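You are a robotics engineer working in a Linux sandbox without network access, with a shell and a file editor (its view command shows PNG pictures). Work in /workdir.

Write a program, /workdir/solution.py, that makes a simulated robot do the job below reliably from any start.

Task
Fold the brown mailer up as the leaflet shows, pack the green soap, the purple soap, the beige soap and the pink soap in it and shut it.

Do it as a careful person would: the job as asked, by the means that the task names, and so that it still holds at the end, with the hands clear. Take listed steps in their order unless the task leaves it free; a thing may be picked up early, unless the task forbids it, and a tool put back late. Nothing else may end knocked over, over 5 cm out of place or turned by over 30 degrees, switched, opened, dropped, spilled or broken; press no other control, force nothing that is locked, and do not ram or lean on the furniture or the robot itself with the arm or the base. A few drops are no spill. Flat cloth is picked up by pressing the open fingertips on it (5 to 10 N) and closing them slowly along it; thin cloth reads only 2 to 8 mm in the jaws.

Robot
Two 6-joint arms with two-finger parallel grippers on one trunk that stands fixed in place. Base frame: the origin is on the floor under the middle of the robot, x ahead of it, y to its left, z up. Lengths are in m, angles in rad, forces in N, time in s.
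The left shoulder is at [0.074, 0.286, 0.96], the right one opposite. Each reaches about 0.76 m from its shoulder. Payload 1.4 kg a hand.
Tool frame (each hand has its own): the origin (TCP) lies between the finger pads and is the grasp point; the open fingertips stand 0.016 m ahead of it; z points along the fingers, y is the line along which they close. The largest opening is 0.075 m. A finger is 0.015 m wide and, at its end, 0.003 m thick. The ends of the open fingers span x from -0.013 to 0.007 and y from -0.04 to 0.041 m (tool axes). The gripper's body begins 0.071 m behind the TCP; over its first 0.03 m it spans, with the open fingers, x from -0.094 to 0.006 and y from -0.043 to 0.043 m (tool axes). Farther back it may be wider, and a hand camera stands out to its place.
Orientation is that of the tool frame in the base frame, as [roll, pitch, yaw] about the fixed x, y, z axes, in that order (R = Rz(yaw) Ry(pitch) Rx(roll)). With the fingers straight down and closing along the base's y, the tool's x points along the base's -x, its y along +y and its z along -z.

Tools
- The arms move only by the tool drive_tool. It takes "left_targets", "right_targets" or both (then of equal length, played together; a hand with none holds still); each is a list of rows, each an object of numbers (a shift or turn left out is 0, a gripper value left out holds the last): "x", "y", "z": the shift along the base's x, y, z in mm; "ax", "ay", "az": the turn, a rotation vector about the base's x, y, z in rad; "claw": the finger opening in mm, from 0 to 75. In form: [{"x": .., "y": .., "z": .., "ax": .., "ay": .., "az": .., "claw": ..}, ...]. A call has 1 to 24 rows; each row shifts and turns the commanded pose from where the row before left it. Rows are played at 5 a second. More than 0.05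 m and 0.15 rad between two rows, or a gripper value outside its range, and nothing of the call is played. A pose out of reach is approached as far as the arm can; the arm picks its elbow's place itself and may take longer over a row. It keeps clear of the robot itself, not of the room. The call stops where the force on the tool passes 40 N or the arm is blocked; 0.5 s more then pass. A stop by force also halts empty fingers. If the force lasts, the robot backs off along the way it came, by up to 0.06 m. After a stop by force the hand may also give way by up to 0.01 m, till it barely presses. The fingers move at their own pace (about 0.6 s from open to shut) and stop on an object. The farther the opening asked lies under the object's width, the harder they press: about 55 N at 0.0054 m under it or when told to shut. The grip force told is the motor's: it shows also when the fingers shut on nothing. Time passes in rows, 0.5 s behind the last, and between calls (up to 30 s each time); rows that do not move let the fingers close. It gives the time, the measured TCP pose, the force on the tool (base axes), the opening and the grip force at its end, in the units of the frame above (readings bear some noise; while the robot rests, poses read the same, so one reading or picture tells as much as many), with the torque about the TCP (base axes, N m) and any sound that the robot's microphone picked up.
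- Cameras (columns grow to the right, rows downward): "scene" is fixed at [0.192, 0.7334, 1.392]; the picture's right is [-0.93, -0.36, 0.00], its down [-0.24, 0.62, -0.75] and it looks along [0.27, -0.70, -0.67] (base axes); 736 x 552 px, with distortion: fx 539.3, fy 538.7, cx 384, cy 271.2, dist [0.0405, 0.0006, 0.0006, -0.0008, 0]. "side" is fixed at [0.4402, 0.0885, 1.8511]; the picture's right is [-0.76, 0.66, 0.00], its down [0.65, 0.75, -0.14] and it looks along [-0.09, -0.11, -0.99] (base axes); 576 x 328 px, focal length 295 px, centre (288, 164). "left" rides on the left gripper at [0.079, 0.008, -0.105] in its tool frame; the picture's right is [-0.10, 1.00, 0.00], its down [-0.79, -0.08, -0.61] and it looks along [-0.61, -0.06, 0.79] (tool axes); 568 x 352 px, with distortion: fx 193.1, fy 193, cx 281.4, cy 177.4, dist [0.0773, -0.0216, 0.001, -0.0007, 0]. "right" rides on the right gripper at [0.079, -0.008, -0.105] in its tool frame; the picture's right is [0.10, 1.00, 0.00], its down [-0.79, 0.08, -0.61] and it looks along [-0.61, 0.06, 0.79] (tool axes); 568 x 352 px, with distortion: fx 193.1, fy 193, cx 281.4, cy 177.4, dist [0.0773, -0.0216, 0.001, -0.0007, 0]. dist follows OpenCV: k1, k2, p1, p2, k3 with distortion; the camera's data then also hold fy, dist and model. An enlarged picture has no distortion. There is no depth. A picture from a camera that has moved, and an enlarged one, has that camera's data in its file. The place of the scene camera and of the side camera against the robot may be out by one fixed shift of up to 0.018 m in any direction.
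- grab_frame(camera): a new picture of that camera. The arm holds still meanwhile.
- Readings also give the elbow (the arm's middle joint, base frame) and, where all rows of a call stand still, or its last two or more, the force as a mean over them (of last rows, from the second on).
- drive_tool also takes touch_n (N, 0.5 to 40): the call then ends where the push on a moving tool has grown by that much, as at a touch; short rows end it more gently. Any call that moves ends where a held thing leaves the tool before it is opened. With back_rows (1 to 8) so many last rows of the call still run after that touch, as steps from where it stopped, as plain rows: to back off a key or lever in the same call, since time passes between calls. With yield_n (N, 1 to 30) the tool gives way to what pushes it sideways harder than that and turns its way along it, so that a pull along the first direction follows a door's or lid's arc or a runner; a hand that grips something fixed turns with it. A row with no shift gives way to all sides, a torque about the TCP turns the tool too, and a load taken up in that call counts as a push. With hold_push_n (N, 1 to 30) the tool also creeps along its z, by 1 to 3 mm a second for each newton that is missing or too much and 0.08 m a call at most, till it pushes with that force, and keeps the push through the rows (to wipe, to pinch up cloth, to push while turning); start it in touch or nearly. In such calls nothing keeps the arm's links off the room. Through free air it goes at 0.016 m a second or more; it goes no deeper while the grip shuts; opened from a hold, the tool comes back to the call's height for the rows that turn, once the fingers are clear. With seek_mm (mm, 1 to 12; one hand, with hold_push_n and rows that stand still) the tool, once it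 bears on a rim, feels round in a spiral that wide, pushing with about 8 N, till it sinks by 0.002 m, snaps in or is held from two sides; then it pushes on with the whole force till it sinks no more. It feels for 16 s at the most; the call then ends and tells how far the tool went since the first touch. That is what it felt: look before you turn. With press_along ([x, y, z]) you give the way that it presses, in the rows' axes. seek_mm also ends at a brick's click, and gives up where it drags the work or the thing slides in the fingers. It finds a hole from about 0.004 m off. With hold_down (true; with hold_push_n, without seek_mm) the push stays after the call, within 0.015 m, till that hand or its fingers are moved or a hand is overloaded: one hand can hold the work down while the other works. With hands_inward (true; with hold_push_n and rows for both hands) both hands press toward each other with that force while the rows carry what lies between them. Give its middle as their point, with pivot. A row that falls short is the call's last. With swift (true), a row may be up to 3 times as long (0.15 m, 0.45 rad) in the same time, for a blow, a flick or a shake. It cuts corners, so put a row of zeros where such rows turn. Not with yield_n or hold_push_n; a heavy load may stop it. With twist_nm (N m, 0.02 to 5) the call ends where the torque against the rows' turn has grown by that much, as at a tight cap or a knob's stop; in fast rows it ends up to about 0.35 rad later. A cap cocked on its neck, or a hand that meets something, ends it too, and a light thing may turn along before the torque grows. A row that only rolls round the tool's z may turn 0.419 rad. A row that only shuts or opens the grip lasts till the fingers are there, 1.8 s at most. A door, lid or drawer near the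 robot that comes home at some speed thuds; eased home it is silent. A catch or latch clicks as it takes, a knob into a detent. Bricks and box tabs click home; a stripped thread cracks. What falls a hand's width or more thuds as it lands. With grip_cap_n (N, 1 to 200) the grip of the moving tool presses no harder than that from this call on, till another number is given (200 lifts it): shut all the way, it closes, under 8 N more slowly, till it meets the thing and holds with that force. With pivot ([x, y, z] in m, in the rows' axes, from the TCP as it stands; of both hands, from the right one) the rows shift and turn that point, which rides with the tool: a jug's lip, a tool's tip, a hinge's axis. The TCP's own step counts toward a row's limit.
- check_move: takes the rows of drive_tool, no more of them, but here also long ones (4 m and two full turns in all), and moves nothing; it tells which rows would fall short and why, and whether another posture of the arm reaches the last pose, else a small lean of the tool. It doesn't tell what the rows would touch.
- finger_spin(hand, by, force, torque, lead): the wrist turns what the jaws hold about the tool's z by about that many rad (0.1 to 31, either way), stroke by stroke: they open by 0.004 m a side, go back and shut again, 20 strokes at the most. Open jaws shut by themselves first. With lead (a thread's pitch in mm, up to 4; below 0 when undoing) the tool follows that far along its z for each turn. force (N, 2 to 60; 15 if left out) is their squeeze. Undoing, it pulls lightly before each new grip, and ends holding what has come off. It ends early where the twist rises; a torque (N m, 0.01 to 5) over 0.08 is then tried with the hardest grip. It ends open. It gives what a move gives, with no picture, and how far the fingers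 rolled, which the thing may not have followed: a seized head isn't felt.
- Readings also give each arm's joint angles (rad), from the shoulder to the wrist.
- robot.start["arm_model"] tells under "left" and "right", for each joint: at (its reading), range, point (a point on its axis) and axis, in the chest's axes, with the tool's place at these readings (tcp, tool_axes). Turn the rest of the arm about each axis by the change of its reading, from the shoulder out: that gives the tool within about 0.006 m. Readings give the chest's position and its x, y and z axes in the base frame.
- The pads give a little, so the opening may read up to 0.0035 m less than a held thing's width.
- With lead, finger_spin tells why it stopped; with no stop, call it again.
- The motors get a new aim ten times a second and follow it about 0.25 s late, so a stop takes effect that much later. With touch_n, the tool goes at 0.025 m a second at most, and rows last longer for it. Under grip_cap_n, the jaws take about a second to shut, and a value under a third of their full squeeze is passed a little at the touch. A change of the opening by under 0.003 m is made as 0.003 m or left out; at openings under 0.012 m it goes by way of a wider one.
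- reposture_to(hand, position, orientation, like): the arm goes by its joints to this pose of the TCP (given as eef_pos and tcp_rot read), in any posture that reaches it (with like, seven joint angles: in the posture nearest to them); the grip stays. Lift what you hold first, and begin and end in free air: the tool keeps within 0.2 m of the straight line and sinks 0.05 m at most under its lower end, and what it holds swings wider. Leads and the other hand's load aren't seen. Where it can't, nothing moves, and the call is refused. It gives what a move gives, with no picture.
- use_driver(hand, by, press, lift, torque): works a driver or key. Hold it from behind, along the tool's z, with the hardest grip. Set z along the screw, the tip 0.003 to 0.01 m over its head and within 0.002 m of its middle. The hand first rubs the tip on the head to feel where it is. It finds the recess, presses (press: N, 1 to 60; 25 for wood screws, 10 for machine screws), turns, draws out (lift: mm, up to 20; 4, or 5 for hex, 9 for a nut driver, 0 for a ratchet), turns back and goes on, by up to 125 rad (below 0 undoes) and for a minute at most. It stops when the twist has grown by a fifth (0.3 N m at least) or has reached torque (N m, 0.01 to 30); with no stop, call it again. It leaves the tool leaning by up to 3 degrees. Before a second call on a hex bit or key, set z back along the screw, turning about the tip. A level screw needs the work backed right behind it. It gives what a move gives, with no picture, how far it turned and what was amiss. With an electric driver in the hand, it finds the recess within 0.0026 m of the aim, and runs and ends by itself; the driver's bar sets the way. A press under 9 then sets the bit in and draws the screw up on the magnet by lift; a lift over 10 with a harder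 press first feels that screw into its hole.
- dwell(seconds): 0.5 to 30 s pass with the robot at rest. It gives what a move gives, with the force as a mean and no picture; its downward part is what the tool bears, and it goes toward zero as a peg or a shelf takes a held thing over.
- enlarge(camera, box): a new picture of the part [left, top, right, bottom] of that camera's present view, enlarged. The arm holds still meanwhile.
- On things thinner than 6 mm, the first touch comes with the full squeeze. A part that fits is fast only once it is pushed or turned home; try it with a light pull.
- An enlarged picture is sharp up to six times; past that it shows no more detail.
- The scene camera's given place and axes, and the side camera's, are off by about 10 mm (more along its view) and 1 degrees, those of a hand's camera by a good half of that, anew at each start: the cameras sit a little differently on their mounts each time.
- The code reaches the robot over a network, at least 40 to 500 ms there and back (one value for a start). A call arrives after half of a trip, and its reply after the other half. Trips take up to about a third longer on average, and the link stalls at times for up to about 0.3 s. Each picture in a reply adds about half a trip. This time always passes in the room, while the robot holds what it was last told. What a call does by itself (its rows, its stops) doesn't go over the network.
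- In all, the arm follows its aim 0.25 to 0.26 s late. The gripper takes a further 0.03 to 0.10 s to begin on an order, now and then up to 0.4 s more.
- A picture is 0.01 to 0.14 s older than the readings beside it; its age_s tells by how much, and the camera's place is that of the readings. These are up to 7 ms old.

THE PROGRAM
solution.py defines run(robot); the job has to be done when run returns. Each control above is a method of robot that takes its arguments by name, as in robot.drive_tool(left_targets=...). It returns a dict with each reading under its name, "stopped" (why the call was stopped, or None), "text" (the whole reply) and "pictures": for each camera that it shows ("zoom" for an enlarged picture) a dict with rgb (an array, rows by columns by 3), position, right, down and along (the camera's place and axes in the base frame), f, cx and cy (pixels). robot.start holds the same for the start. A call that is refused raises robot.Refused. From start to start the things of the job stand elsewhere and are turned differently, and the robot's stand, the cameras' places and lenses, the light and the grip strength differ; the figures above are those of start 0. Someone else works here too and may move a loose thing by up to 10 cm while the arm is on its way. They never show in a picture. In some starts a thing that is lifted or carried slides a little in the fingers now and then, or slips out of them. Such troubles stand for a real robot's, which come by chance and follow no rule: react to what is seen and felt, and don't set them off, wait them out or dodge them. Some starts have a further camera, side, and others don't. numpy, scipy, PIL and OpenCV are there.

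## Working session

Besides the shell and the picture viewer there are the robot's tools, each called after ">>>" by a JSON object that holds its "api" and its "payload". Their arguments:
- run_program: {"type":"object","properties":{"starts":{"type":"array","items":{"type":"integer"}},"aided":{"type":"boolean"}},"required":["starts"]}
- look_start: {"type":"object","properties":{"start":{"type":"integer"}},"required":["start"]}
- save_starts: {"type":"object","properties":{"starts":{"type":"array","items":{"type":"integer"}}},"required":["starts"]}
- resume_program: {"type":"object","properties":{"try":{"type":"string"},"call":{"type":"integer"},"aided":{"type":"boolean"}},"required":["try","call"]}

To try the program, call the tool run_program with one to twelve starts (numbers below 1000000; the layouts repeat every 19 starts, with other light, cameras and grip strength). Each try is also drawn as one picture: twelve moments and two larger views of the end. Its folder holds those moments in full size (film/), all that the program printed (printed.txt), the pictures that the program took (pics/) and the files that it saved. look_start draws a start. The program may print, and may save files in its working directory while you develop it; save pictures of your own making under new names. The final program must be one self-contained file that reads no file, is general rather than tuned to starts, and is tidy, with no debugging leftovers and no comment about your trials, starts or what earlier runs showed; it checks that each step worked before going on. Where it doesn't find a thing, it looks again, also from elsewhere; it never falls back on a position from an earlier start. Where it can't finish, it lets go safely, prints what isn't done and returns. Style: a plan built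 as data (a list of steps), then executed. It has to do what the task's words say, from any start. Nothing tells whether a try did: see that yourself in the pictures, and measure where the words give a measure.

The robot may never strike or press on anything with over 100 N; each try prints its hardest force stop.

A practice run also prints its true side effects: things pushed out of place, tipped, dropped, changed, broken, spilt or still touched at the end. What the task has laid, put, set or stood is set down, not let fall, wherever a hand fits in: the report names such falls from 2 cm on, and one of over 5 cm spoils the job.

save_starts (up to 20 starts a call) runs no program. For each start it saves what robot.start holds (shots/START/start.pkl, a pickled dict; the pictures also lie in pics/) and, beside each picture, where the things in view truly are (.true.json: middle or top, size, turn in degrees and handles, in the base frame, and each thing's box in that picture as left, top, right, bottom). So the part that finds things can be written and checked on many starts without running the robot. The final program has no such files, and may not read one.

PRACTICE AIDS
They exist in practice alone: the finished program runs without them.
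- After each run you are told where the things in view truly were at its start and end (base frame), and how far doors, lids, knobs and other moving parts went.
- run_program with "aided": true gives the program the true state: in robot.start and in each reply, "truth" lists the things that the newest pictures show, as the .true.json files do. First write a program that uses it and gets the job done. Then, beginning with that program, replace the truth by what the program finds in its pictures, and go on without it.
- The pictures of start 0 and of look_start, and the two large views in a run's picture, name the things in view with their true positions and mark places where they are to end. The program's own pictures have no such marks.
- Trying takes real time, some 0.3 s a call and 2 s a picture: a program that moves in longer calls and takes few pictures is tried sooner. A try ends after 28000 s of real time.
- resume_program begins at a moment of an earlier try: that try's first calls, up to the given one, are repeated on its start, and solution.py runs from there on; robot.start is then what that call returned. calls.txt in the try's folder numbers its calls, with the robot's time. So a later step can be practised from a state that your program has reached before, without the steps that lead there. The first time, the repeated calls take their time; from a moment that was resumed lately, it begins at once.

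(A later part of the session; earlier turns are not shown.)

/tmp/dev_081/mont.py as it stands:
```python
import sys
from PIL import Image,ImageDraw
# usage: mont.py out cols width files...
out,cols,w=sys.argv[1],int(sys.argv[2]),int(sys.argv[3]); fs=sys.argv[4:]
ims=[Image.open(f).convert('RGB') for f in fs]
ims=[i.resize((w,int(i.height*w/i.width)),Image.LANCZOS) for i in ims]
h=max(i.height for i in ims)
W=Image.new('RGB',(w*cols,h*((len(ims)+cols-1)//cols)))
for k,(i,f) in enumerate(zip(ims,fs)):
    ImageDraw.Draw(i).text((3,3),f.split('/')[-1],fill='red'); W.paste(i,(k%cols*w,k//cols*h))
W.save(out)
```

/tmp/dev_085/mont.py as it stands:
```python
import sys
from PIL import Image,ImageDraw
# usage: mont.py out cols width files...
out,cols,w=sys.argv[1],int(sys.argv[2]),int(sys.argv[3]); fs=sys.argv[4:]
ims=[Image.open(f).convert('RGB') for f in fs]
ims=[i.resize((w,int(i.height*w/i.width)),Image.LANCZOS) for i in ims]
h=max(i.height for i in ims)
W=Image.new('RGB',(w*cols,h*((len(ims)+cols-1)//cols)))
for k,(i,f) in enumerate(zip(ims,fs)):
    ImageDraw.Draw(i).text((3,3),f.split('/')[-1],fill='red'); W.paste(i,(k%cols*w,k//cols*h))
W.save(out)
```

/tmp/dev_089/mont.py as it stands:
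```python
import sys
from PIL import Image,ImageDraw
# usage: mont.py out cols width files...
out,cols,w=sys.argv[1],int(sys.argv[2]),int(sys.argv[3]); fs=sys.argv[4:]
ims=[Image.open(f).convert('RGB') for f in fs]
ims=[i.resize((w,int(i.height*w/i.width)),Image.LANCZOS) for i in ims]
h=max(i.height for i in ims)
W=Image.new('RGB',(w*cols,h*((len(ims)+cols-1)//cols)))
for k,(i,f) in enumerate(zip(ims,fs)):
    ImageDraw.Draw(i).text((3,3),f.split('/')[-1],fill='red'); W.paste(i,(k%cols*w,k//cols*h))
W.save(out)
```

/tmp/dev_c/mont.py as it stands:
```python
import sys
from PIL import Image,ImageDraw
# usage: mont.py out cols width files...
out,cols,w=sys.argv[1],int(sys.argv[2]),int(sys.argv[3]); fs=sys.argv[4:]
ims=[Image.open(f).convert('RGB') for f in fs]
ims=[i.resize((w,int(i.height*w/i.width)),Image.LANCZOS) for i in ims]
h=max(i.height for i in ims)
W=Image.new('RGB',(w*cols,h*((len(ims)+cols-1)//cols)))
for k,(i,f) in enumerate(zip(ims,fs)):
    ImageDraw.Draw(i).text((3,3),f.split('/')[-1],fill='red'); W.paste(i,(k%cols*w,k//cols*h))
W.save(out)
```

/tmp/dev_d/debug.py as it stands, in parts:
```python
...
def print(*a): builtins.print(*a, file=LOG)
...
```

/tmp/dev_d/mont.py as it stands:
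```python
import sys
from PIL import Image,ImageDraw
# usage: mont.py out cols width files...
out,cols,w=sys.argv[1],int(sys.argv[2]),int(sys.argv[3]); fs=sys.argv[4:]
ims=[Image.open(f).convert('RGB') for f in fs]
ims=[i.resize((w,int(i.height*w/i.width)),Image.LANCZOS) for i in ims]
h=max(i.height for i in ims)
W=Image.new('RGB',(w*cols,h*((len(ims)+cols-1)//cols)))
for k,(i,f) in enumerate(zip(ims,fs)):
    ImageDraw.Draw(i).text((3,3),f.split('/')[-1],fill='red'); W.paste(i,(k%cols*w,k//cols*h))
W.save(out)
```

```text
truly, parts that move: brown mailer front wall turns from 90 (shut) to 0 (open) degrees: 0 at the start, 0 to 144.1 on the way, 89.5 at the end; brown mailer right front ear turns from 90 (shut) to 0 (open) degrees: -0 at the start, -18.8 to 147.2 on the way, 89.5 at the end; brown mailer left front ear turns from 90 (shut) to 0 (open) degrees: -0 at the start, -18.4 to 150.2 on the way, 89.5 at the end; brown mailer right outer wall turns from 90 (shut) to 0 (open) degrees: -0 at the start, -0 to 92.5 on the way, 89.5 at the end; brown mailer right wall top turns from 90 (shut) to 0 (open) degrees: 0 at the start, 0 to 101.4 on the way, 83.4 at the end; brown mailer right inner wall turns from 90 (shut) to 0 (open) degrees: 0 at the start, 0 to 108.7 on the way, 95.8 at the end; brown mailer left outer wall turns from 90 (shut) to 0 (open) degrees: -0 at the start, -0 to 90.5 on the way, 89.5 at the end; brown mailer left wall top turns from 90 (shut) to 0 (open) degrees: 0 at the start, 0 to 101.3 on the way, 85.2 at the end
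packing the beige soap: stopped in row 5 (right hand): the held thing left the tool; the commanded pose is now the measured one
packing the beige soap: the beige soap has slipped out
The mailer is packed and shut.

start 182: the program ran to its end; ended at 1734 s after 933 calls; force stops 0; side effects: none; picture: runs/096_start182/film.png
truly, at the start (base frame, m): brown mailer middle [0.373, 0.154, 0.741], turned -109.0 degrees; green soap middle [0.428, -0.239, 0.754], turned 149.0 degrees; brown mailer inside top [0.377, 0.152, 0.742], turned -109.0 degrees; purple soap middle [0.358, -0.204, 0.754], turned 152.0 degrees; beige soap middle [0.396, -0.303, 0.754], turned 155.0 degrees; pink soap middle [0.326, -0.269, 0.754], turned 158.0 degrees; brown mailer right outer wall middle [0.337, 0.046, 0.741], turned to -0.0 degrees (shut 90.0, open 0.0); brown mailer right wall top middle [0.327, 0.019, 0.741], turned to 0.0 degrees (shut 90.0, open 0.0); brown mailer right front ear middle [0.261, 0.077, 0.741], turned to -0.0 degrees (shut 90.0, open 0.0); brown mailer right inner wall middle [0.318, -0.008, 0.741], turned to 0.0 degrees (shut 90.0, open 0.0); brown mailer right back ear middle [0.415, 0.024, 0.741], turned to 0.0 degrees (shut 90.0, open 0.0); brown mailer front wall middle [0.295, 0.18, 0.741], turned to 0.0 degrees (shut 90.0, open 0.0); brown mailer back wall middle [0.451, 0.127, 0.741], turned to -0.0 degrees (shut 90.0, open 0.0); brown mailer right lid wing middle [0.498, 0.009, 0.741], turned to 0.0 degrees (shut 90.0, open 0.0); green soap tray middle [0.377, -0.254, 0.745], turned 154.0 degrees; brown mailer lid middle [0.528, 0.101, 0.741], turned to -0.0 degrees (shut 90.0, open 0.0)
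truly, at the end (base frame, m): brown mailer middle [0.422, 0.091, 0.741], turned -39.0 degrees; green soap middle [0.414, 0.13, 0.752], turned 142.0 degrees; brown mailer inside top [0.425, 0.094, 0.742], turned -39.0 degrees; purple soap middle [0.46, 0.089, 0.752], turned 141.0 degrees; beige soap middle [0.382, 0.09, 0.752], turned 142.0 degrees; pink soap middle [0.431, 0.05, 0.752], turned 143.0 degrees; green soap tray middle [0.377, -0.254, 0.745], turned 154.0 degrees; pink face cloth middle [0.61, 0.594, 0.758], its own corners [[0.585, 0.61, 0.743], [0.484, 0.586, 0.745], [0.524, 0.569, 0.763], [0.68, 0.516, 0.743]], 36% lying open; brown mailer left back ear middle [0.376, 0.168, 0.766], turned to 89.5 degrees (shut 90.0, open 0.0); brown mailer left wall top middle [0.356, 0.143, 0.794], turned to 83.8 degrees (shut 90.0, open 0.0); brown mailer left outer wall middle [0.354, 0.145, 0.768], turned to 89.5 degrees (shut 90.0, open 0.0); brown mailer left inner wall middle [0.359, 0.141, 0.769], turned to 95.3 degrees (shut 90.0, open 0.0); brown mailer left lid wing middle [0.362, 0.139, 0.772], turned to 90.7 degrees (shut 90.0, open 0.0); brown mailer left front ear middle [0.337, 0.119, 0.766], turned to 89.5 degrees (shut 90.0, open 0.0); brown mailer back wall middle [0.457, 0.134, 0.768], turned to 90.8 degrees (shut 90.0, open 0.0); brown mailer lid middle [0.423, 0.091, 0.792], turned to 91.5 degrees (shut 90.0, open 0.0)
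truly, parts that move: brown mailer right outer wall turns from 90 (shut) to 0 (open) degrees: -0 at the start, -0 to 90.5 on the way, 89.5 at the end; brown mailer right wall top turns from 90 (shut) to 0 (open) degrees: 0 at the start, 0 to 100.5 on the way, 85.2 at the end; brown mailer right front ear turns from 90 (shut) to 0 (open) degrees: -0 at the start, -15.3 to 150.7 on the way, 89.5 at the end; brown mailer right inner wall turns from 90 (shut) to 0 (open) degrees: 0 at the start, 0 to 98.4 on the way, 93.9 at the end; brown mailer right back ear turns from 90 (shut) to 0 (open) degrees: 0 at the start, 0 to 148.1 on the way, 89.5 at the end; brown mailer front wall turns from 90 (shut) to 0 (open) degrees: 0 at the start, 0 to 143.2 on the way, 89.4 at the end; brown mailer back wall turns from 90 (shut) to 0 (open) degrees: -0 at the start, -0 to 91.2 on the way, 90.8 at the end; brown mailer right lid wing turns from 90 (shut) to 0 (open) degrees: 0 at the start, 0 to 155.9 on the way, 92.2 at the end
The mailer is packed and shut.

start 185: the program ran to its end; ended at 1961 s after 993 calls; force stops 0; side effects: none; picture: runs/096_start185/film.png
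truly, at the start (base frame, m): brown mailer middle [0.382, 0.208, 0.741], turned -12.0 degrees; green soap middle [0.376, -0.126, 0.754], turned 112.0 degrees; brown mailer inside top [0.383, 0.212, 0.742], turned -12.0 degrees; purple soap middle [0.341, -0.056, 0.754], turned 115.0 degrees; beige soap middle [0.311, -0.158, 0.754], turned 118.0 degrees; pink soap middle [0.276, -0.088, 0.754], turned 121.0 degrees; brown mailer left front ear middle [0.258, 0.152, 0.741], turned to -0.0 degrees (shut 90.0, open 0.0); brown mailer left outer wall middle [0.271, 0.233, 0.741], turned to -0.0 degrees (shut 90.0, open 0.0); brown mailer left wall top middle [0.242, 0.239, 0.741], turned to 0.0 degrees (shut 90.0, open 0.0); brown mailer front wall middle [0.364, 0.128, 0.741], turned to 0.0 degrees (shut 90.0, open 0.0); brown mailer left inner wall middle [0.215, 0.245, 0.741], turned to 0.0 degrees (shut 90.0, open 0.0); green soap tray middle [0.326, -0.107, 0.745], turned 116.0 degrees; brown mailer left back ear middle [0.293, 0.311, 0.741], turned to 0.0 degrees (shut 90.0, open 0.0); brown mailer back wall middle [0.399, 0.289, 0.741], turned to -0.0 degrees (shut 90.0, open 0.0); brown mailer right front ear middle [0.471, 0.106, 0.741], turned to -0.0 degrees (shut 90.0, open 0.0); brown mailer right outer wall middle [0.493, 0.184, 0.741], turned to -0.0 degrees (shut 90.0, open 0.0)
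truly, at the end (base frame, m): brown mailer middle [0.433, 0.082, 0.741], turned -39.0 degrees; brown mailer inside top [0.435, 0.086, 0.742], turned -39.0 degrees; beige soap middle [0.395, 0.094, 0.752], turned 138.0 degrees; pink soap middle [0.438, 0.046, 0.752], turned -39.0 degrees; brown mailer left back ear middle [0.387, 0.16, 0.766], turned to 89.5 degrees (shut 90.0, open 0.0); brown mailer left wall top middle [0.368, 0.136, 0.794], turned to 85.1 degrees (shut 90.0, open 0.0); brown mailer left outer wall middle [0.365, 0.138, 0.768], turned to 89.5 degrees (shut 90.0, open 0.0); brown mailer left inner wall middle [0.37, 0.134, 0.768], turned to 94.1 degrees (shut 90.0, open 0.0); brown mailer left lid wing middle [0.373, 0.132, 0.772], turned to 88.8 degrees (shut 90.0, open 0.0); pink face cloth middle [0.61, 0.694, 0.758], its own corners [[0.585, 0.71, 0.743], [0.484, 0.686, 0.745], [0.524, 0.669, 0.763], [0.68, 0.616, 0.743]], 36% lying open; brown mailer left front ear middle [0.347, 0.111, 0.766], turned to 89.5 degrees (shut 90.0, open 0.0); brown mailer back wall middle [0.468, 0.126, 0.768], turned to 90.8 degrees (shut 90.0, open 0.0); green soap tray middle [0.326, -0.107, 0.745], turned 116.0 degrees; brown mailer lid middle [0.433, 0.083, 0.792], turned to 91.5 degrees (shut 90.0, open 0.0)
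truly, parts that move: brown mailer left front ear turns from 90 (shut) to 0 (open) degrees: -0 at the start, -21.4 to 140.7 on the way, 89.5 at the end; brown mailer left outer wall turns from 90 (shut) to 0 (open) degrees: -0 at the start, -0 to 90.5 on the way, 89.5 at the end; brown mailer left wall top turns from 90 (shut) to 0 (open) degrees: 0 at the start, 0 to 101.4 on the way, 85.1 at the end; brown mailer front wall turns from 90 (shut) to 0 (open) degrees: 0 at the start, 0 to 145.1 on the way, 89.5 at the end; brown mailer left inner wall turns from 90 (shut) to 0 (open) degrees: 0 at the start, 0 to 107.3 on the way, 94.1 at the end; brown mailer left back ear turns from 90 (shut) to 0 (open) degrees: 0 at the start, 0 to 143.5 on the way, 89.5 at the end; brown mailer back wall turns from 90 (shut) to 0 (open) degrees: -0 at the start, -0.2 to 91.2 on the way, 90.8 at the end; brown mailer right front ear turns from 90 (shut) to 0 (open) degrees: -0 at the start, -21.8 to 151.3 on the way, 89.5 at the end
The mailer is packed and shut.

start 187: the program ran to its end; ended at 2007 s after 1080 calls; force stops 0; side effects: none; picture: runs/096_start187/film.png
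truly, at the start (base frame, m): brown mailer middle [0.393, 0.167, 0.741], turned -75.0 degrees; green soap middle [0.449, -0.226, 0.754], turned -2.0 degrees; brown mailer inside top [0.397, 0.168, 0.742], turned -75.0 degrees; purple soap middle [0.527, -0.222, 0.754], turned 1.0 degrees; beige soap middle [0.446, -0.154, 0.754], turned 4.0 degrees; pink soap middle [0.524, -0.151, 0.754], turned 7.0 degrees; green soap tray middle [0.486, -0.188, 0.745], turned 3.0 degrees; brown mailer front wall middle [0.313, 0.146, 0.741], turned to 0.0 degrees (shut 90.0, open 0.0); brown mailer right front ear middle [0.343, 0.041, 0.741], turned to -0.0 degrees (shut 90.0, open 0.0); brown mailer right outer wall middle [0.422, 0.058, 0.741], turned to -0.0 degrees (shut 90.0, open 0.0); brown mailer left front ear middle [0.286, 0.251, 0.741], turned to -0.0 degrees (shut 90.0, open 0.0); brown mailer right wall top middle [0.43, 0.03, 0.741], turned to 0.0 degrees (shut 90.0, open 0.0); brown mailer right inner wall middle [0.438, 0.002, 0.741], turned to 0.0 degrees (shut 90.0, open 0.0); brown mailer left outer wall middle [0.363, 0.277, 0.741], turned to -0.0 degrees (shut 90.0, open 0.0); brown mailer back wall middle [0.473, 0.189, 0.741], turned to -0.0 degrees (shut 90.0, open 0.0); brown mailer right back ear middle [0.499, 0.084, 0.741], turned to 0.0 degrees (shut 90.0, open 0.0)
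truly, at the end (base frame, m): brown mailer middle [0.423, 0.094, 0.741], turned -39.0 degrees; green soap middle [0.413, 0.136, 0.752], turned -40.0 degrees; brown mailer inside top [0.426, 0.097, 0.742], turned -39.0 degrees; purple soap middle [0.462, 0.093, 0.752], turned -42.0 degrees; beige soap middle [0.386, 0.101, 0.752], turned -40.0 degrees; pink soap middle [0.429, 0.05, 0.752], turned -39.0 degrees; brown mailer left back ear middle [0.377, 0.172, 0.766], turned to 89.5 degrees (shut 90.0, open 0.0); brown mailer left wall top middle [0.358, 0.147, 0.794], turned to 85.2 degrees (shut 90.0, open 0.0); brown mailer left outer wall middle [0.355, 0.149, 0.768], turned to 89.5 degrees (shut 90.0, open 0.0); brown mailer left inner wall middle [0.36, 0.145, 0.768], turned to 94.0 degrees (shut 90.0, open 0.0); brown mailer left lid wing middle [0.363, 0.143, 0.772], turned to 89.0 degrees (shut 90.0, open 0.0); green soap tray middle [0.486, -0.188, 0.745], turned 3.0 degrees; brown mailer left front ear middle [0.338, 0.122, 0.766], turned to 89.5 degrees (shut 90.0, open 0.0); brown mailer back wall middle [0.458, 0.138, 0.768], turned to 90.8 degrees (shut 90.0, open 0.0); brown mailer lid middle [0.424, 0.095, 0.792], turned to 91.5 degrees (shut 90.0, open 0.0); pink face cloth middle [0.66, 0.694, 0.758], its own corners [[0.635, 0.71, 0.743], [0.534, 0.686, 0.745], [0.574, 0.669, 0.763], [0.73, 0.616, 0.743]], 36% lying open
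truly, parts that move: brown mailer front wall turns from 90 (shut) to 0 (open) degrees: 0 at the start, 0 to 144.7 on the way, 89.6 at the end; brown mailer right front ear turns from 90 (shut) to 0 (open) degrees: -0 at the start, -20.6 to 146.1 on the way, 89.5 at the end; brown mailer right outer wall turns from 90 (shut) to 0 (open) degrees: -0 at the start, -0 to 90.9 on the way, 89.5 at the end; brown mailer left front ear turns from 90 (shut) to 0 (open) degrees: -0 at the start, -20.2 to 152.1 on the way, 89.5 at the end; brown mailer right wall top turns from 90 (shut) to 0 (open) degrees: 0 at the start, 0 to 101.1 on the way, 83.3 at the end; brown mailer right inner wall turns from 90 (shut) to 0 (open) degrees: 0 at the start, 0 to 108.8 on the way, 96.2 at the end; brown mailer left outer wall turns from 90 (shut) to 0 (open) degrees: -0 at the start, -0 to 90.5 on the way, 89.5 at the end; brown mailer back wall turns from 90 (shut) to 0 (open) degrees: -0 at the start, -0 to 91.1 on the way, 90.8 at the end
The mailer is packed and shut.

start 188: the program ran to its end; ended at 1812 s after 937 calls; force stops 0; side effects: none; picture: runs/096_start188/film.png
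truly, at the start (base frame, m): brown mailer middle [0.468, 0.217, 0.741], turned -103.0 degrees; green soap middle [0.41, -0.206, 0.754], turned -37.0 degrees; brown mailer inside top [0.472, 0.216, 0.742], turned -103.0 degrees; purple soap middle [0.476, -0.248, 0.754], turned -34.0 degrees; beige soap middle [0.449, -0.146, 0.754], turned -31.0 degrees; pink soap middle [0.515, -0.188, 0.754], turned -28.0 degrees; brown mailer right front ear middle [0.365, 0.129, 0.741], turned to -0.0 degrees (shut 90.0, open 0.0); green soap tray middle [0.463, -0.197, 0.745], turned -33.0 degrees; brown mailer front wall middle [0.388, 0.235, 0.741], turned to 0.0 degrees (shut 90.0, open 0.0); brown mailer right outer wall middle [0.443, 0.106, 0.741], turned to -0.0 degrees (shut 90.0, open 0.0); brown mailer right wall top middle [0.437, 0.078, 0.741], turned to 0.0 degrees (shut 90.0, open 0.0); brown mailer right inner wall middle [0.43, 0.05, 0.741], turned to 0.0 degrees (shut 90.0, open 0.0); brown mailer right back ear middle [0.523, 0.093, 0.741], turned to 0.0 degrees (shut 90.0, open 0.0); brown mailer left front ear middle [0.413, 0.341, 0.741], turned to -0.0 degrees (shut 90.0, open 0.0); brown mailer back wall middle [0.549, 0.199, 0.741], turned to -0.0 degrees (shut 90.0, open 0.0); brown mailer left outer wall middle [0.493, 0.328, 0.741], turned to -0.0 degrees (shut 90.0, open 0.0)
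truly, at the end (base frame, m): brown mailer middle [0.447, 0.05, 0.741], turned -85.0 degrees; green soap middle [0.466, 0.09, 0.752], turned -83.0 degrees; purple soap middle [0.478, 0.026, 0.752], turned -81.0 degrees; beige soap middle [0.425, 0.084, 0.752], turned -80.0 degrees; pink soap middle [0.424, 0.017, 0.752], turned -84.0 degrees; green soap tray middle [0.463, -0.197, 0.745], turned -33.0 degrees; brown mailer left wall top middle [0.44, 0.135, 0.794], turned to 86.8 degrees (shut 90.0, open 0.0); brown mailer left outer wall middle [0.439, 0.137, 0.768], turned to 89.5 degrees (shut 90.0, open 0.0); brown mailer left front ear middle [0.408, 0.132, 0.766], turned to 89.5 degrees (shut 90.0, open 0.0); brown mailer left inner wall middle [0.44, 0.131, 0.768], turned to 92.4 degrees (shut 90.0, open 0.0); brown mailer left lid wing middle [0.44, 0.126, 0.772], turned to 94.2 degrees (shut 90.0, open 0.0); brown mailer left back ear middle [0.471, 0.137, 0.766], turned to 89.5 degrees (shut 90.0, open 0.0)
truly, parts that move: brown mailer right front ear turns from 90 (shut) to 0 (open) degrees: -0 at the start, -25.5 to 144.1 on the way, 89.5 at the end; brown mailer front wall turns from 90 (shut) to 0 (open) degrees: 0 at the start, 0 to 146.5 on the way, 89.6 at the end; brown mailer right outer wall turns from 90 (shut) to 0 (open) degrees: -0 at the start, -0 to 90.5 on the way, 89.5 at the end; brown mailer right wall top turns from 90 (shut) to 0 (open) degrees: 0 at the start, 0 to 100.9 on the way, 85.8 at the end; brown mailer right inner wall turns from 90 (shut) to 0 (open) degrees: 0 at the start, 0 to 103.4 on the way, 93.4 at the end; brown mailer right back ear turns from 90 (shut) to 0 (open) degrees: 0 at the start, 0 to 148.5 on the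 way, 89.5 at the end; brown mailer left front ear turns from 90 (shut) to 0 (open) degrees: -0 at the start, -25.2 to 147 on the way, 89.5 at the end; brown mailer back wall turns from 90 (shut) to 0 (open) degrees: -0 at the start, -0 to 91.4 on the way, 90.8 at the end
The mailer is packed and shut.

start 171: the program ran to its end; ended at 2157 s after 1050 calls; force stops 0; side effects: none; picture: runs/096_start171/film.png
truly, at the start (base frame, m): brown mailer middle [0.339, 0.204, 0.741], turned -64.0 degrees; green soap middle [0.52, -0.24, 0.754], turned 100.0 degrees; brown mailer inside top [0.342, 0.206, 0.742], turned -64.0 degrees; purple soap middle [0.5, -0.164, 0.754], turned 103.0 degrees; beige soap middle [0.45, -0.258, 0.754], turned 106.0 degrees; pink soap middle [0.43, -0.182, 0.754], turned 109.0 degrees; brown mailer right front ear middle [0.314, 0.071, 0.741], turned to -0.0 degrees (shut 90.0, open 0.0); brown mailer right outer wall middle [0.388, 0.102, 0.741], turned to -0.0 degrees (shut 90.0, open 0.0); brown mailer front wall middle [0.265, 0.168, 0.741], turned to 0.0 degrees (shut 90.0, open 0.0); brown mailer right wall top middle [0.401, 0.076, 0.741], turned to 0.0 degrees (shut 90.0, open 0.0); brown mailer right inner wall middle [0.414, 0.05, 0.741], turned to 0.0 degrees (shut 90.0, open 0.0); green soap tray middle [0.475, -0.211, 0.745], turned 105.0 degrees; brown mailer right back ear middle [0.459, 0.142, 0.741], turned to 0.0 degrees (shut 90.0, open 0.0); brown mailer back wall middle [0.413, 0.24, 0.741], turned to -0.0 degrees (shut 90.0, open 0.0); brown mailer left front ear middle [0.218, 0.266, 0.741], turned to -0.0 degrees (shut 90.0, open 0.0); brown mailer left outer wall middle [0.289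, 0.306, 0.741], turned to -0.0 degrees (shut 90.0, open 0.0)
truly, at the end (base frame, m): brown mailer middle [0.424, 0.077, 0.741], turned -30.0 degrees; green soap middle [0.41, 0.116, 0.752], turned 150.0 degrees; purple soap middle [0.461, 0.078, 0.752], turned 150.0 degrees; beige soap middle [0.384, 0.076, 0.752], turned 150.0 degrees; pink soap middle [0.436, 0.034, 0.752], turned 150.0 degrees; green soap tray middle [0.475, -0.211, 0.745], turned 105.0 degrees; brown mailer left back ear middle [0.367, 0.146, 0.766], turned to 89.5 degrees (shut 90.0, open 0.0); pink face cloth middle [0.61, 0.644, 0.758], its own corners [[0.585, 0.66, 0.743], [0.484, 0.636, 0.745], [0.524, 0.619, 0.763], [0.68, 0.566, 0.743]], 36% lying open; brown mailer left wall top middle [0.351, 0.119, 0.794], turned to 84.8 degrees (shut 90.0, open 0.0); brown mailer left outer wall middle [0.349, 0.121, 0.768], turned to 89.5 degrees (shut 90.0, open 0.0); brown mailer left inner wall middle [0.354, 0.118, 0.769], turned to 94.4 degrees (shut 90.0, open 0.0); brown mailer left lid wing middle [0.357, 0.116, 0.772], turned to 88.8 degrees (shut 90.0, open 0.0); brown mailer back wall middle [0.452, 0.125, 0.768], turned to 90.8 degrees (shut 90.0, open 0.0); brown mailer left front ear middle [0.335, 0.092, 0.766], turned to 89.5 degrees (shut 90.0, open 0.0); brown mailer lid middle [0.425, 0.078, 0.792], turned to 91.5 degrees (shut 90.0, open 0.0)
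truly, parts that move: brown mailer right front ear turns from 90 (shut) to 0 (open) degrees: -0 at the start, -18.6 to 145.1 on the way, 89.5 at the end; brown mailer right outer wall turns from 90 (shut) to 0 (open) degrees: -0 at the start, -0 to 90.6 on the way, 89.5 at the end; brown mailer front wall turns from 90 (shut) to 0 (open) degrees: 0 at the start, 0 to 144 on the way, 89.4 at the end; brown mailer right wall top turns from 90 (shut) to 0 (open) degrees: 0 at the start, 0 to 100.6 on the way, 84.4 at the end; brown mailer right inner wall turns from 90 (shut) to 0 (open) degrees: 0 at the start, 0 to 98.7 on the way, 94.8 at the end; brown mailer right back ear turns from 90 (shut) to 0 (open) degrees: 0 at the start, 0 to 146.1 on the way, 89.5 at the end; brown mailer back wall turns from 90 (shut) to 0 (open) degrees: -0 at the start, -0 to 91.2 on the way, 90.8 at the end; brown mailer left front ear turns from 90 (shut) to 0 (open) degrees: -0 at the start, -18.3 to 153.4 on the way, 89.5 at the end
creasing the top of the right wall: the mailer has slid away under the hand
The mailer is packed and shut.

start 177: the program ran to its end; ended at 2214 s after 1132 calls; force stops 2, the hardest at 48 N; side effects: none; picture: runs/096_start177/film.png
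truly, at the start (base frame, m): brown mailer middle [0.479, 0.381, 0.741], turned -87.0 degrees; green soap middle [0.525, -0.14, 0.754], turned 38.0 degrees; brown mailer inside top [0.483, 0.381, 0.743], turned -87.0 degrees; purple soap middle [0.582, -0.087, 0.754], turned 41.0 degrees; beige soap middle [0.476, -0.087, 0.754], turned 44.0 degrees; pink soap middle [0.533, -0.034, 0.754], turned 47.0 degrees; brown mailer right front ear middle [0.403, 0.268, 0.741], turned to -0.0 degrees (shut 90.0, open 0.0); brown mailer right wall top middle [0.485, 0.238, 0.741], turned to 0.0 degrees (shut 90.0, open 0.0); brown mailer right inner wall middle [0.486, 0.21, 0.741], turned to 0.0 degrees (shut 90.0, open 0.0); brown mailer right outer wall middle [0.484, 0.267, 0.741], turned to -0.0 degrees (shut 90.0, open 0.0); brown mailer front wall middle [0.397, 0.377, 0.741], turned to 0.0 degrees (shut 90.0, open 0.0); brown mailer right back ear middle [0.565, 0.275, 0.741], turned to -0.0 degrees (shut 90.0, open 0.0); brown mailer back wall middle [0.561, 0.384, 0.741], turned to -0.0 degrees (shut 90.0, open 0.0); brown mailer left front ear middle [0.393, 0.486, 0.741], turned to -0.0 degrees (shut 90.0, open 0.0); brown mailer right lid wing middle [0.648, 0.291, 0.741], turned to -0.0 degrees (shut 90.0, open 0.0); brown mailer left outer wall middle [0.474, 0.494, 0.741], turned to -0.0 degrees (shut 90.0, open 0.0)
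truly, at the end (base frame, m): brown mailer middle [0.482, 0.14, 0.741], turned -57.0 degrees; green soap middle [0.49, 0.191, 0.752], turned 123.0 degrees; purple soap middle [0.519, 0.135, 0.752], turned 126.0 degrees; beige soap middle [0.443, 0.16, 0.752], turned 122.0 degrees; pink soap middle [0.474, 0.104, 0.752], turned 122.0 degrees; brown mailer left wall top middle [0.435, 0.211, 0.794], turned to 86.5 degrees (shut 90.0, open 0.0); brown mailer left back ear middle [0.462, 0.228, 0.766], turned to 89.5 degrees (shut 90.0, open 0.0); brown mailer left outer wall middle [0.434, 0.213, 0.768], turned to 89.5 degrees (shut 90.0, open 0.0); brown mailer left inner wall middle [0.437, 0.208, 0.768], turned to 92.7 degrees (shut 90.0, open 0.0); brown mailer left lid wing middle [0.439, 0.205, 0.772], turned to 90.0 degrees (shut 90.0, open 0.0); brown mailer left front ear middle [0.409, 0.193, 0.766], turned to 89.5 degrees (shut 90.0, open 0.0); brown mailer lid middle [0.482, 0.14, 0.792], turned to 91.5 degrees (shut 90.0, open 0.0); brown mailer back wall middle [0.529, 0.171, 0.768], turned to 90.8 degrees (shut 90.0, open 0.0); brown mailer tuck flap middle [0.437, 0.111, 0.766], turned to 88.0 degrees (shut 90.0, open 0.0); brown mailer front wall middle [0.435, 0.109, 0.767], turned to 89.4 degrees (shut 90.0, open 0.0)
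truly, parts that move: brown mailer right front ear turns from 90 (shut) to 0 (open) degrees: -0 at the start, -18.9 to 142.8 on the way, 89.5 at the end; brown mailer right wall top turns from 90 (shut) to 0 (open) degrees: 0 at the start, 0 to 100.4 on the way, 83.8 at the end; brown mailer right inner wall turns from 90 (shut) to 0 (open) degrees: 0 at the start, 0 to 106.8 on the way, 95.4 at the end; brown mailer right outer wall turns from 90 (shut) to 0 (open) degrees: -0 at the start, -0 to 90.5 on the way, 89.5 at the end; brown mailer front wall turns from 90 (shut) to 0 (open) degrees: 0 at the start, 0 to 144.1 on the way, 89.4 at the end; brown mailer right back ear turns from 90 (shut) to 0 (open) degrees: -0 at the start, -0 to 150.7 on the way, 89.5 at the end; brown mailer back wall turns from 90 (shut) to 0 (open) degrees: -0 at the start, -0 to 91.4 on the way, 90.8 at the end; brown mailer left front ear turns from 90 (shut) to 0 (open) degrees: -0 at the start, -18.5 to 141.9 on the way, 89.5 at the end
raising a panel to hold the blank by: stopped in row 2 (left hand): the force on the tool passed its limit at 48 N (the readings are from after the stop); the commanded pose is now the measured one
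raising a panel to hold the blank by: stopped in row 9 (right hand): the force on the tool passed its limit at 40 N (the readings are from after the stop); the commanded pose is now the measured one
creasing the top of the right wall: the mailer has slid away under the hand
The mailer is packed and shut.
```

```bash
cd /workdir && cat /tmp/ends.py; cat /tmp/mont.py; ls runs/096_start180 runs/096_start180/film; for s in 186 189 183 176 178 180 182 185 187 188 171 177; do echo $s $(grep -c reposture runs/096_start$s/calls.txt); done; python3 /tmp/ends.py 096 186 189 183 176 178 180
```

```text
import sys,glob,cv2,numpy as np,re
rows=[]
for s in sys.argv[2:]:
    d=f'/workdir/runs/{sys.argv[1]}_start{s}/pics/'
    fs=sorted(glob.glob(d+'*_left.png'),key=lambda f:int(f.split('/')[-1].split('_')[0]))
    rs=sorted(glob.glob(d+'*_right.png'),key=lambda f:int(f.split('/')[-1].split('_')[0]))
    num=lambda f:int(f.split('/')[-1].split('_')[0])
    pairs=[(f,g) for f in fs for g in rs if num(g)==num(f)+1]
    out=[]
    for f in (pairs[-4][0],pairs[-1][0]):
        im=cv2.imread(f)[10:260,140:424].copy(); cv2.putText(im,f'{s} {num(f)}',(4,16),0,0.55,(0,0,255),2); out.append(im)
    rows.append(np.hstack(out))
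while len(rows)%3: rows.append(0*rows[0])
cv2.imwrite('/tmp/m.png',np.vstack([np.hstack(rows[i:i+3]) for i in range(0,len(rows),3)]))
import sys,cv2,numpy as np
d=sys.argv[1]; names=sys.argv[2:]
ims=[]
for n in names:
    im=cv2.imread(f'{d}/pics/{n}.png'); im=cv2.resize(im,(568,352)); cv2.putText(im,n,(5,20),0,0.7,(0,0,255),2); ims.append(im)
while len(ims)%3: ims.append(0*ims[0])
cv2.imwrite('/tmp/m.png',np.vstack([np.hstack(ims[i:i+3]) for i in range(0,len(ims),3)]))
runs/096_start180:
calls.txt
film
film.png
pics
printed.txt
solution.py

runs/096_start180/film:
00_0s.png
01_53s.png
02_128s.png
03_207s.png
04_346s.png
05_535s.png
06_818s.png
07_1017s.png
08_1285s.png
09_1584s.png
10_2055s.png
11_2431s.png
186 6
189 8
183 6
176 12
178 6
180 8
182 6
185 6
187 24
188 10
171 8
177 22
```

View /tmp/m.png

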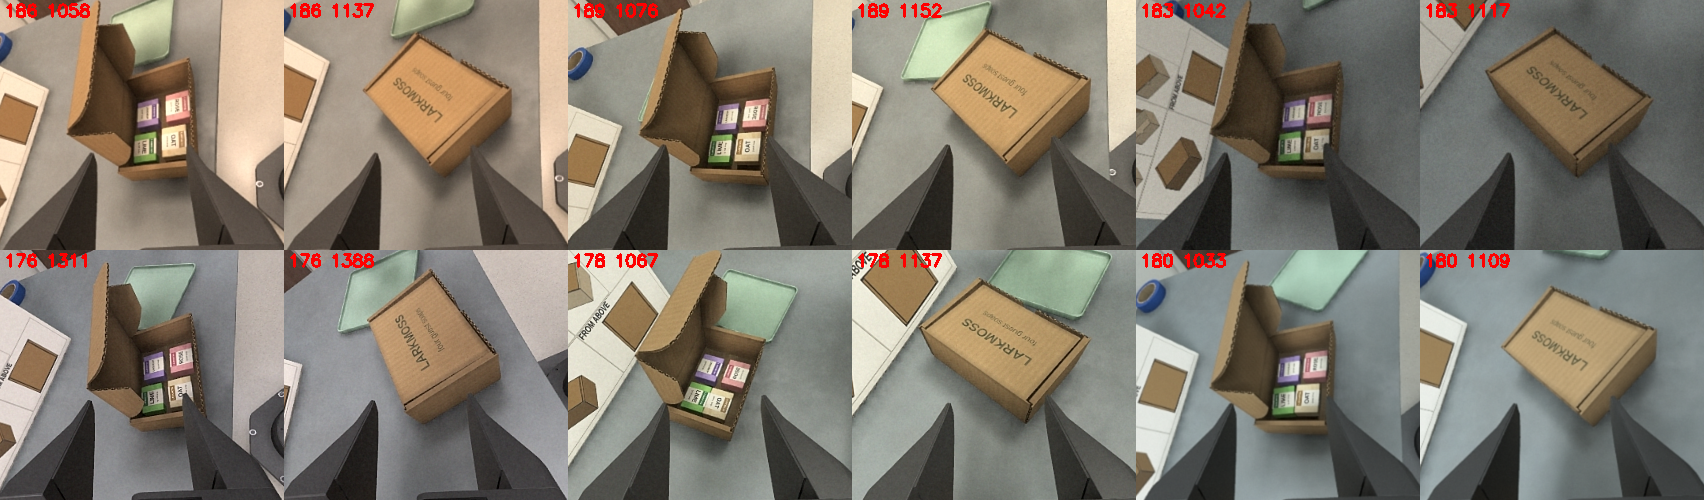

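```bash
cd /workdir && python3 /tmp/ends.py 096 182 185 187 188 171 177
```

```text
(no output)
```

View /tmp/m.png

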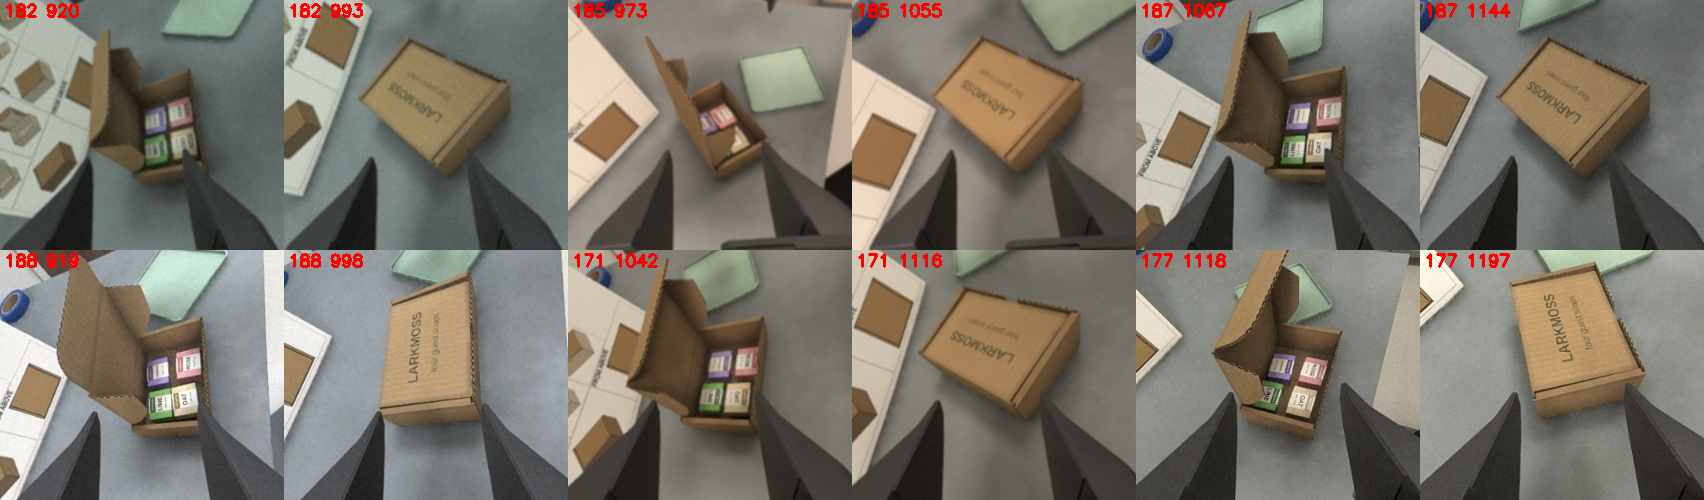

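```bash
cd /workdir && ls runs/096_start185/pics | awk -F_ '$1>860 && $1<975' | grep png | sort -n | tr '\n' ' '; echo; grep -n -B2 reposture runs/096_start187/calls.txt | cut -c1-170 | head -90
```

```text
861_right.png 865_left.png 877_left.png 890_right.png 893_left.png 902_right.png 929_left.png 930_right.png 933_left.png 941_right.png 973_left.png 974_right.png 
1:1 0.8 s reposture_to
2:2 1.6 s reposture_to
--
404-404 733.0 s grab_frame
405-405 733.9 s drive_tool
406:406 734.7 s reposture_to
407:407 735.5 s reposture_to
408-408 736.3 s drive_tool
409-409 737.0 s drive_tool
410:410 737.8 s reposture_to
411:411 738.6 s reposture_to
--
414-414 742.4 s drive_tool
415-415 743.2 s drive_tool
416:416 744.0 s reposture_to
417:417 744.8 s reposture_to
418-418 745.7 s drive_tool
419-419 746.5 s drive_tool
420:420 747.3 s reposture_to
421:421 748.1 s reposture_to
422-422 749.0 s drive_tool
423-423 749.8 s drive_tool
424:424 750.6 s reposture_to
425:425 751.4 s reposture_to
426-426 752.1 s drive_tool
427-427 752.9 s drive_tool
428:428 753.7 s reposture_to
429:429 754.5 s reposture_to
430-430 755.3 s drive_tool
431-431 756.1 s drive_tool
432:432 756.9 s reposture_to
433:433 757.6 s reposture_to
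434-434 758.4 s drive_tool
435-435 759.2 s drive_tool
436:436 760.0 s reposture_to
437:437 760.8 s reposture_to
--
448-448 780.6 s drive_tool
449-449 781.6 s drive_tool
450:450 782.4 s reposture_to
451:451 783.2 s reposture_to
--
685-685 1236.1 s drive_tool
686-686 1238.0 s drive_tool
687:687 1238.7 s reposture_to
688:688 1239.5 s reposture_to
--
756-756 1365.7 s drive_tool
757-757 1367.9 s drive_tool
758:758 1369.2 s reposture_to
759:759 1370.5 s reposture_to
```

View /workdir/runs/096_start180/film.png

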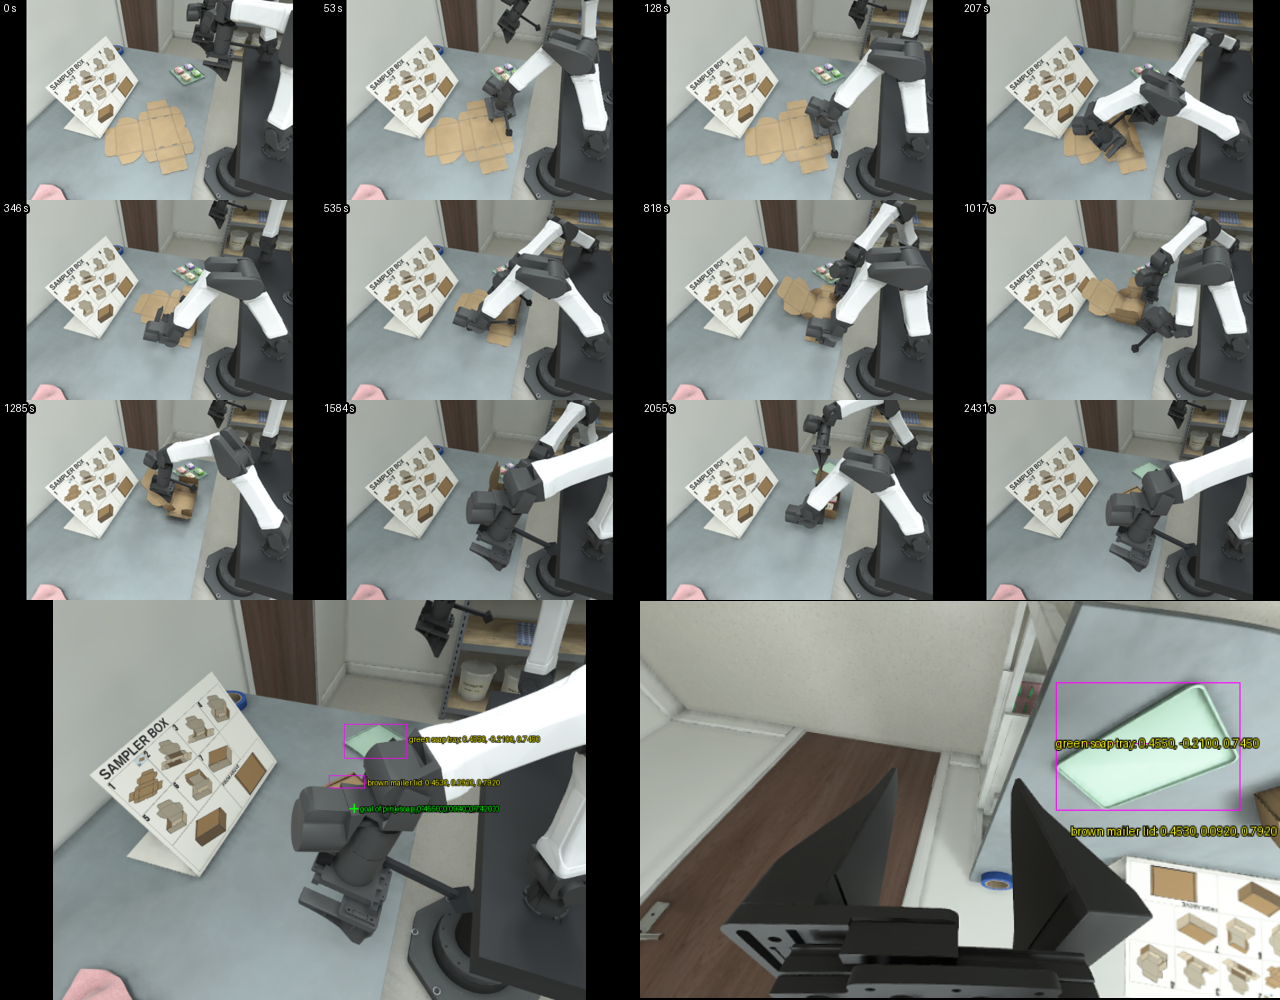

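```bash
cd /workdir && python3 /tmp/mont.py runs/096_start185 861_right 865_left 877_left 890_right 893_left 902_right 929_left 930_right 974_right
```

```text
(no output)
```

View /tmp/m.png

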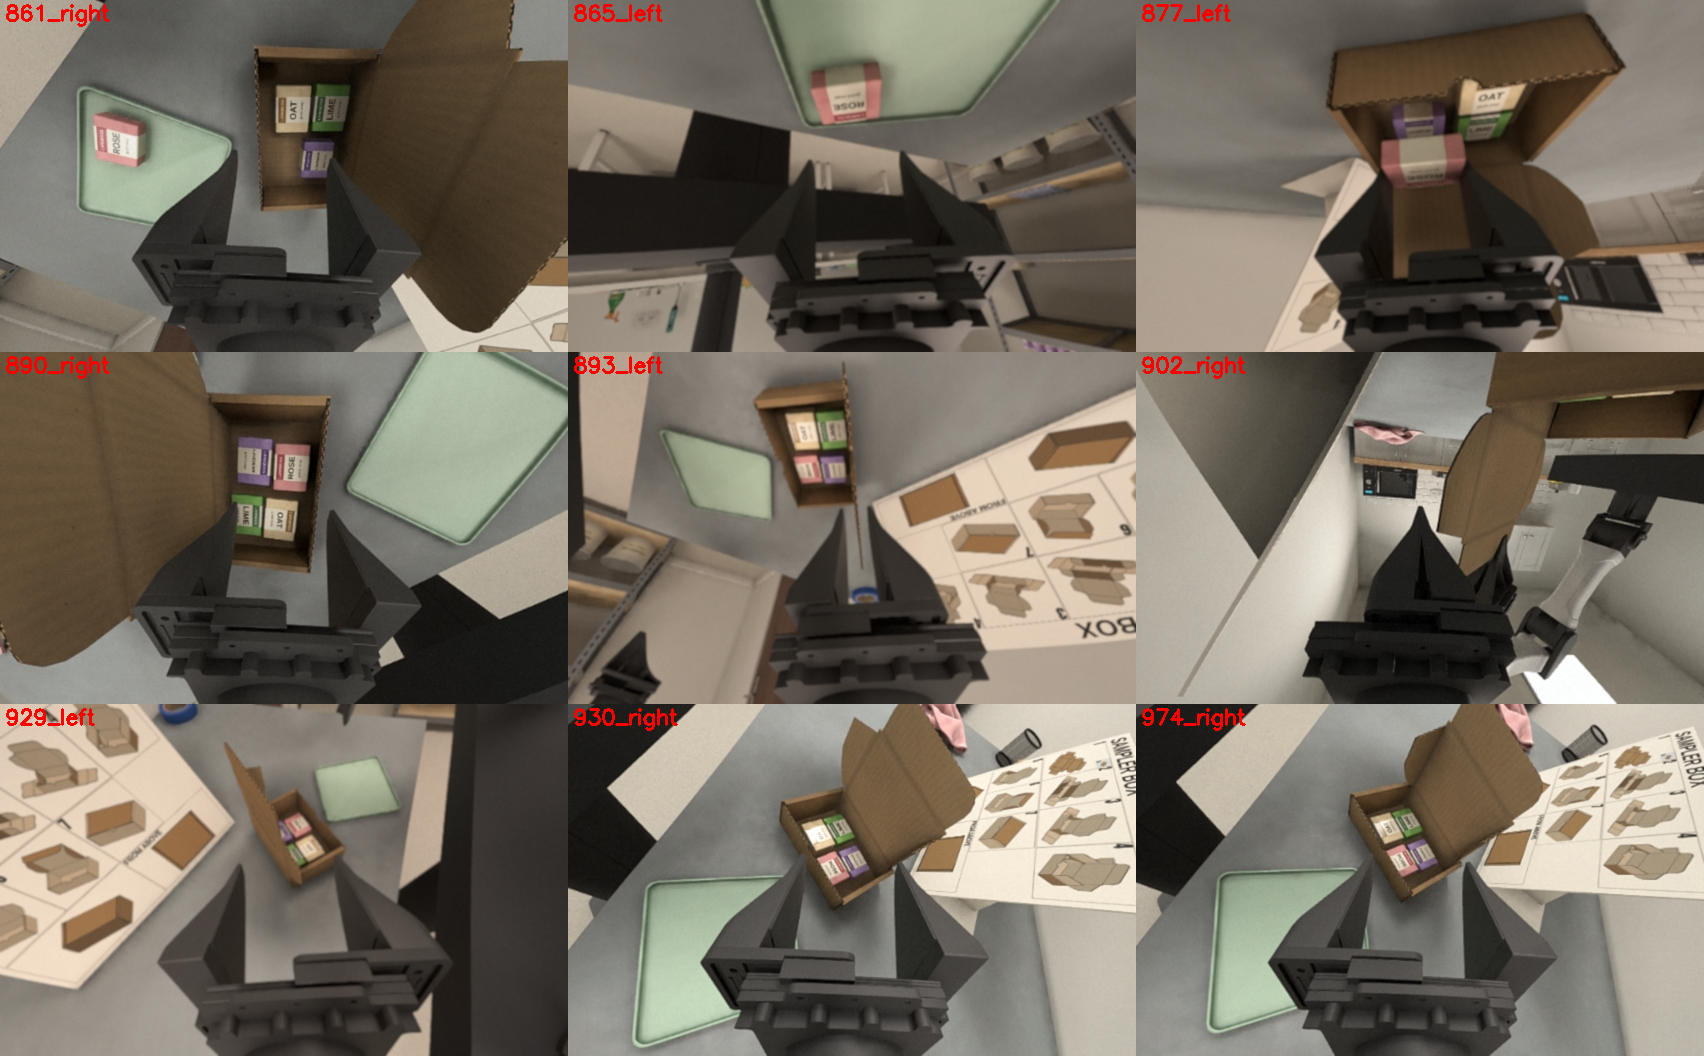

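```bash
cd /workdir && cmp solution.py /tmp/final_d.py && cmp solution.py runs/096_start187/solution.py && cat > solution.py <<'EOF'
def run(robot):
    print(robot.start["stopped"])
    print(robot.start["text"])
EOF
ls runs/096_start187/pics | awk -F_ '$1>400 && $1<500' | grep png | sort -n | tr '\n' ' '
```

```text
418_left.png 419_right.png 422_right.png 439_left.png 440_right.png 443_left.png 453_right.png 
```

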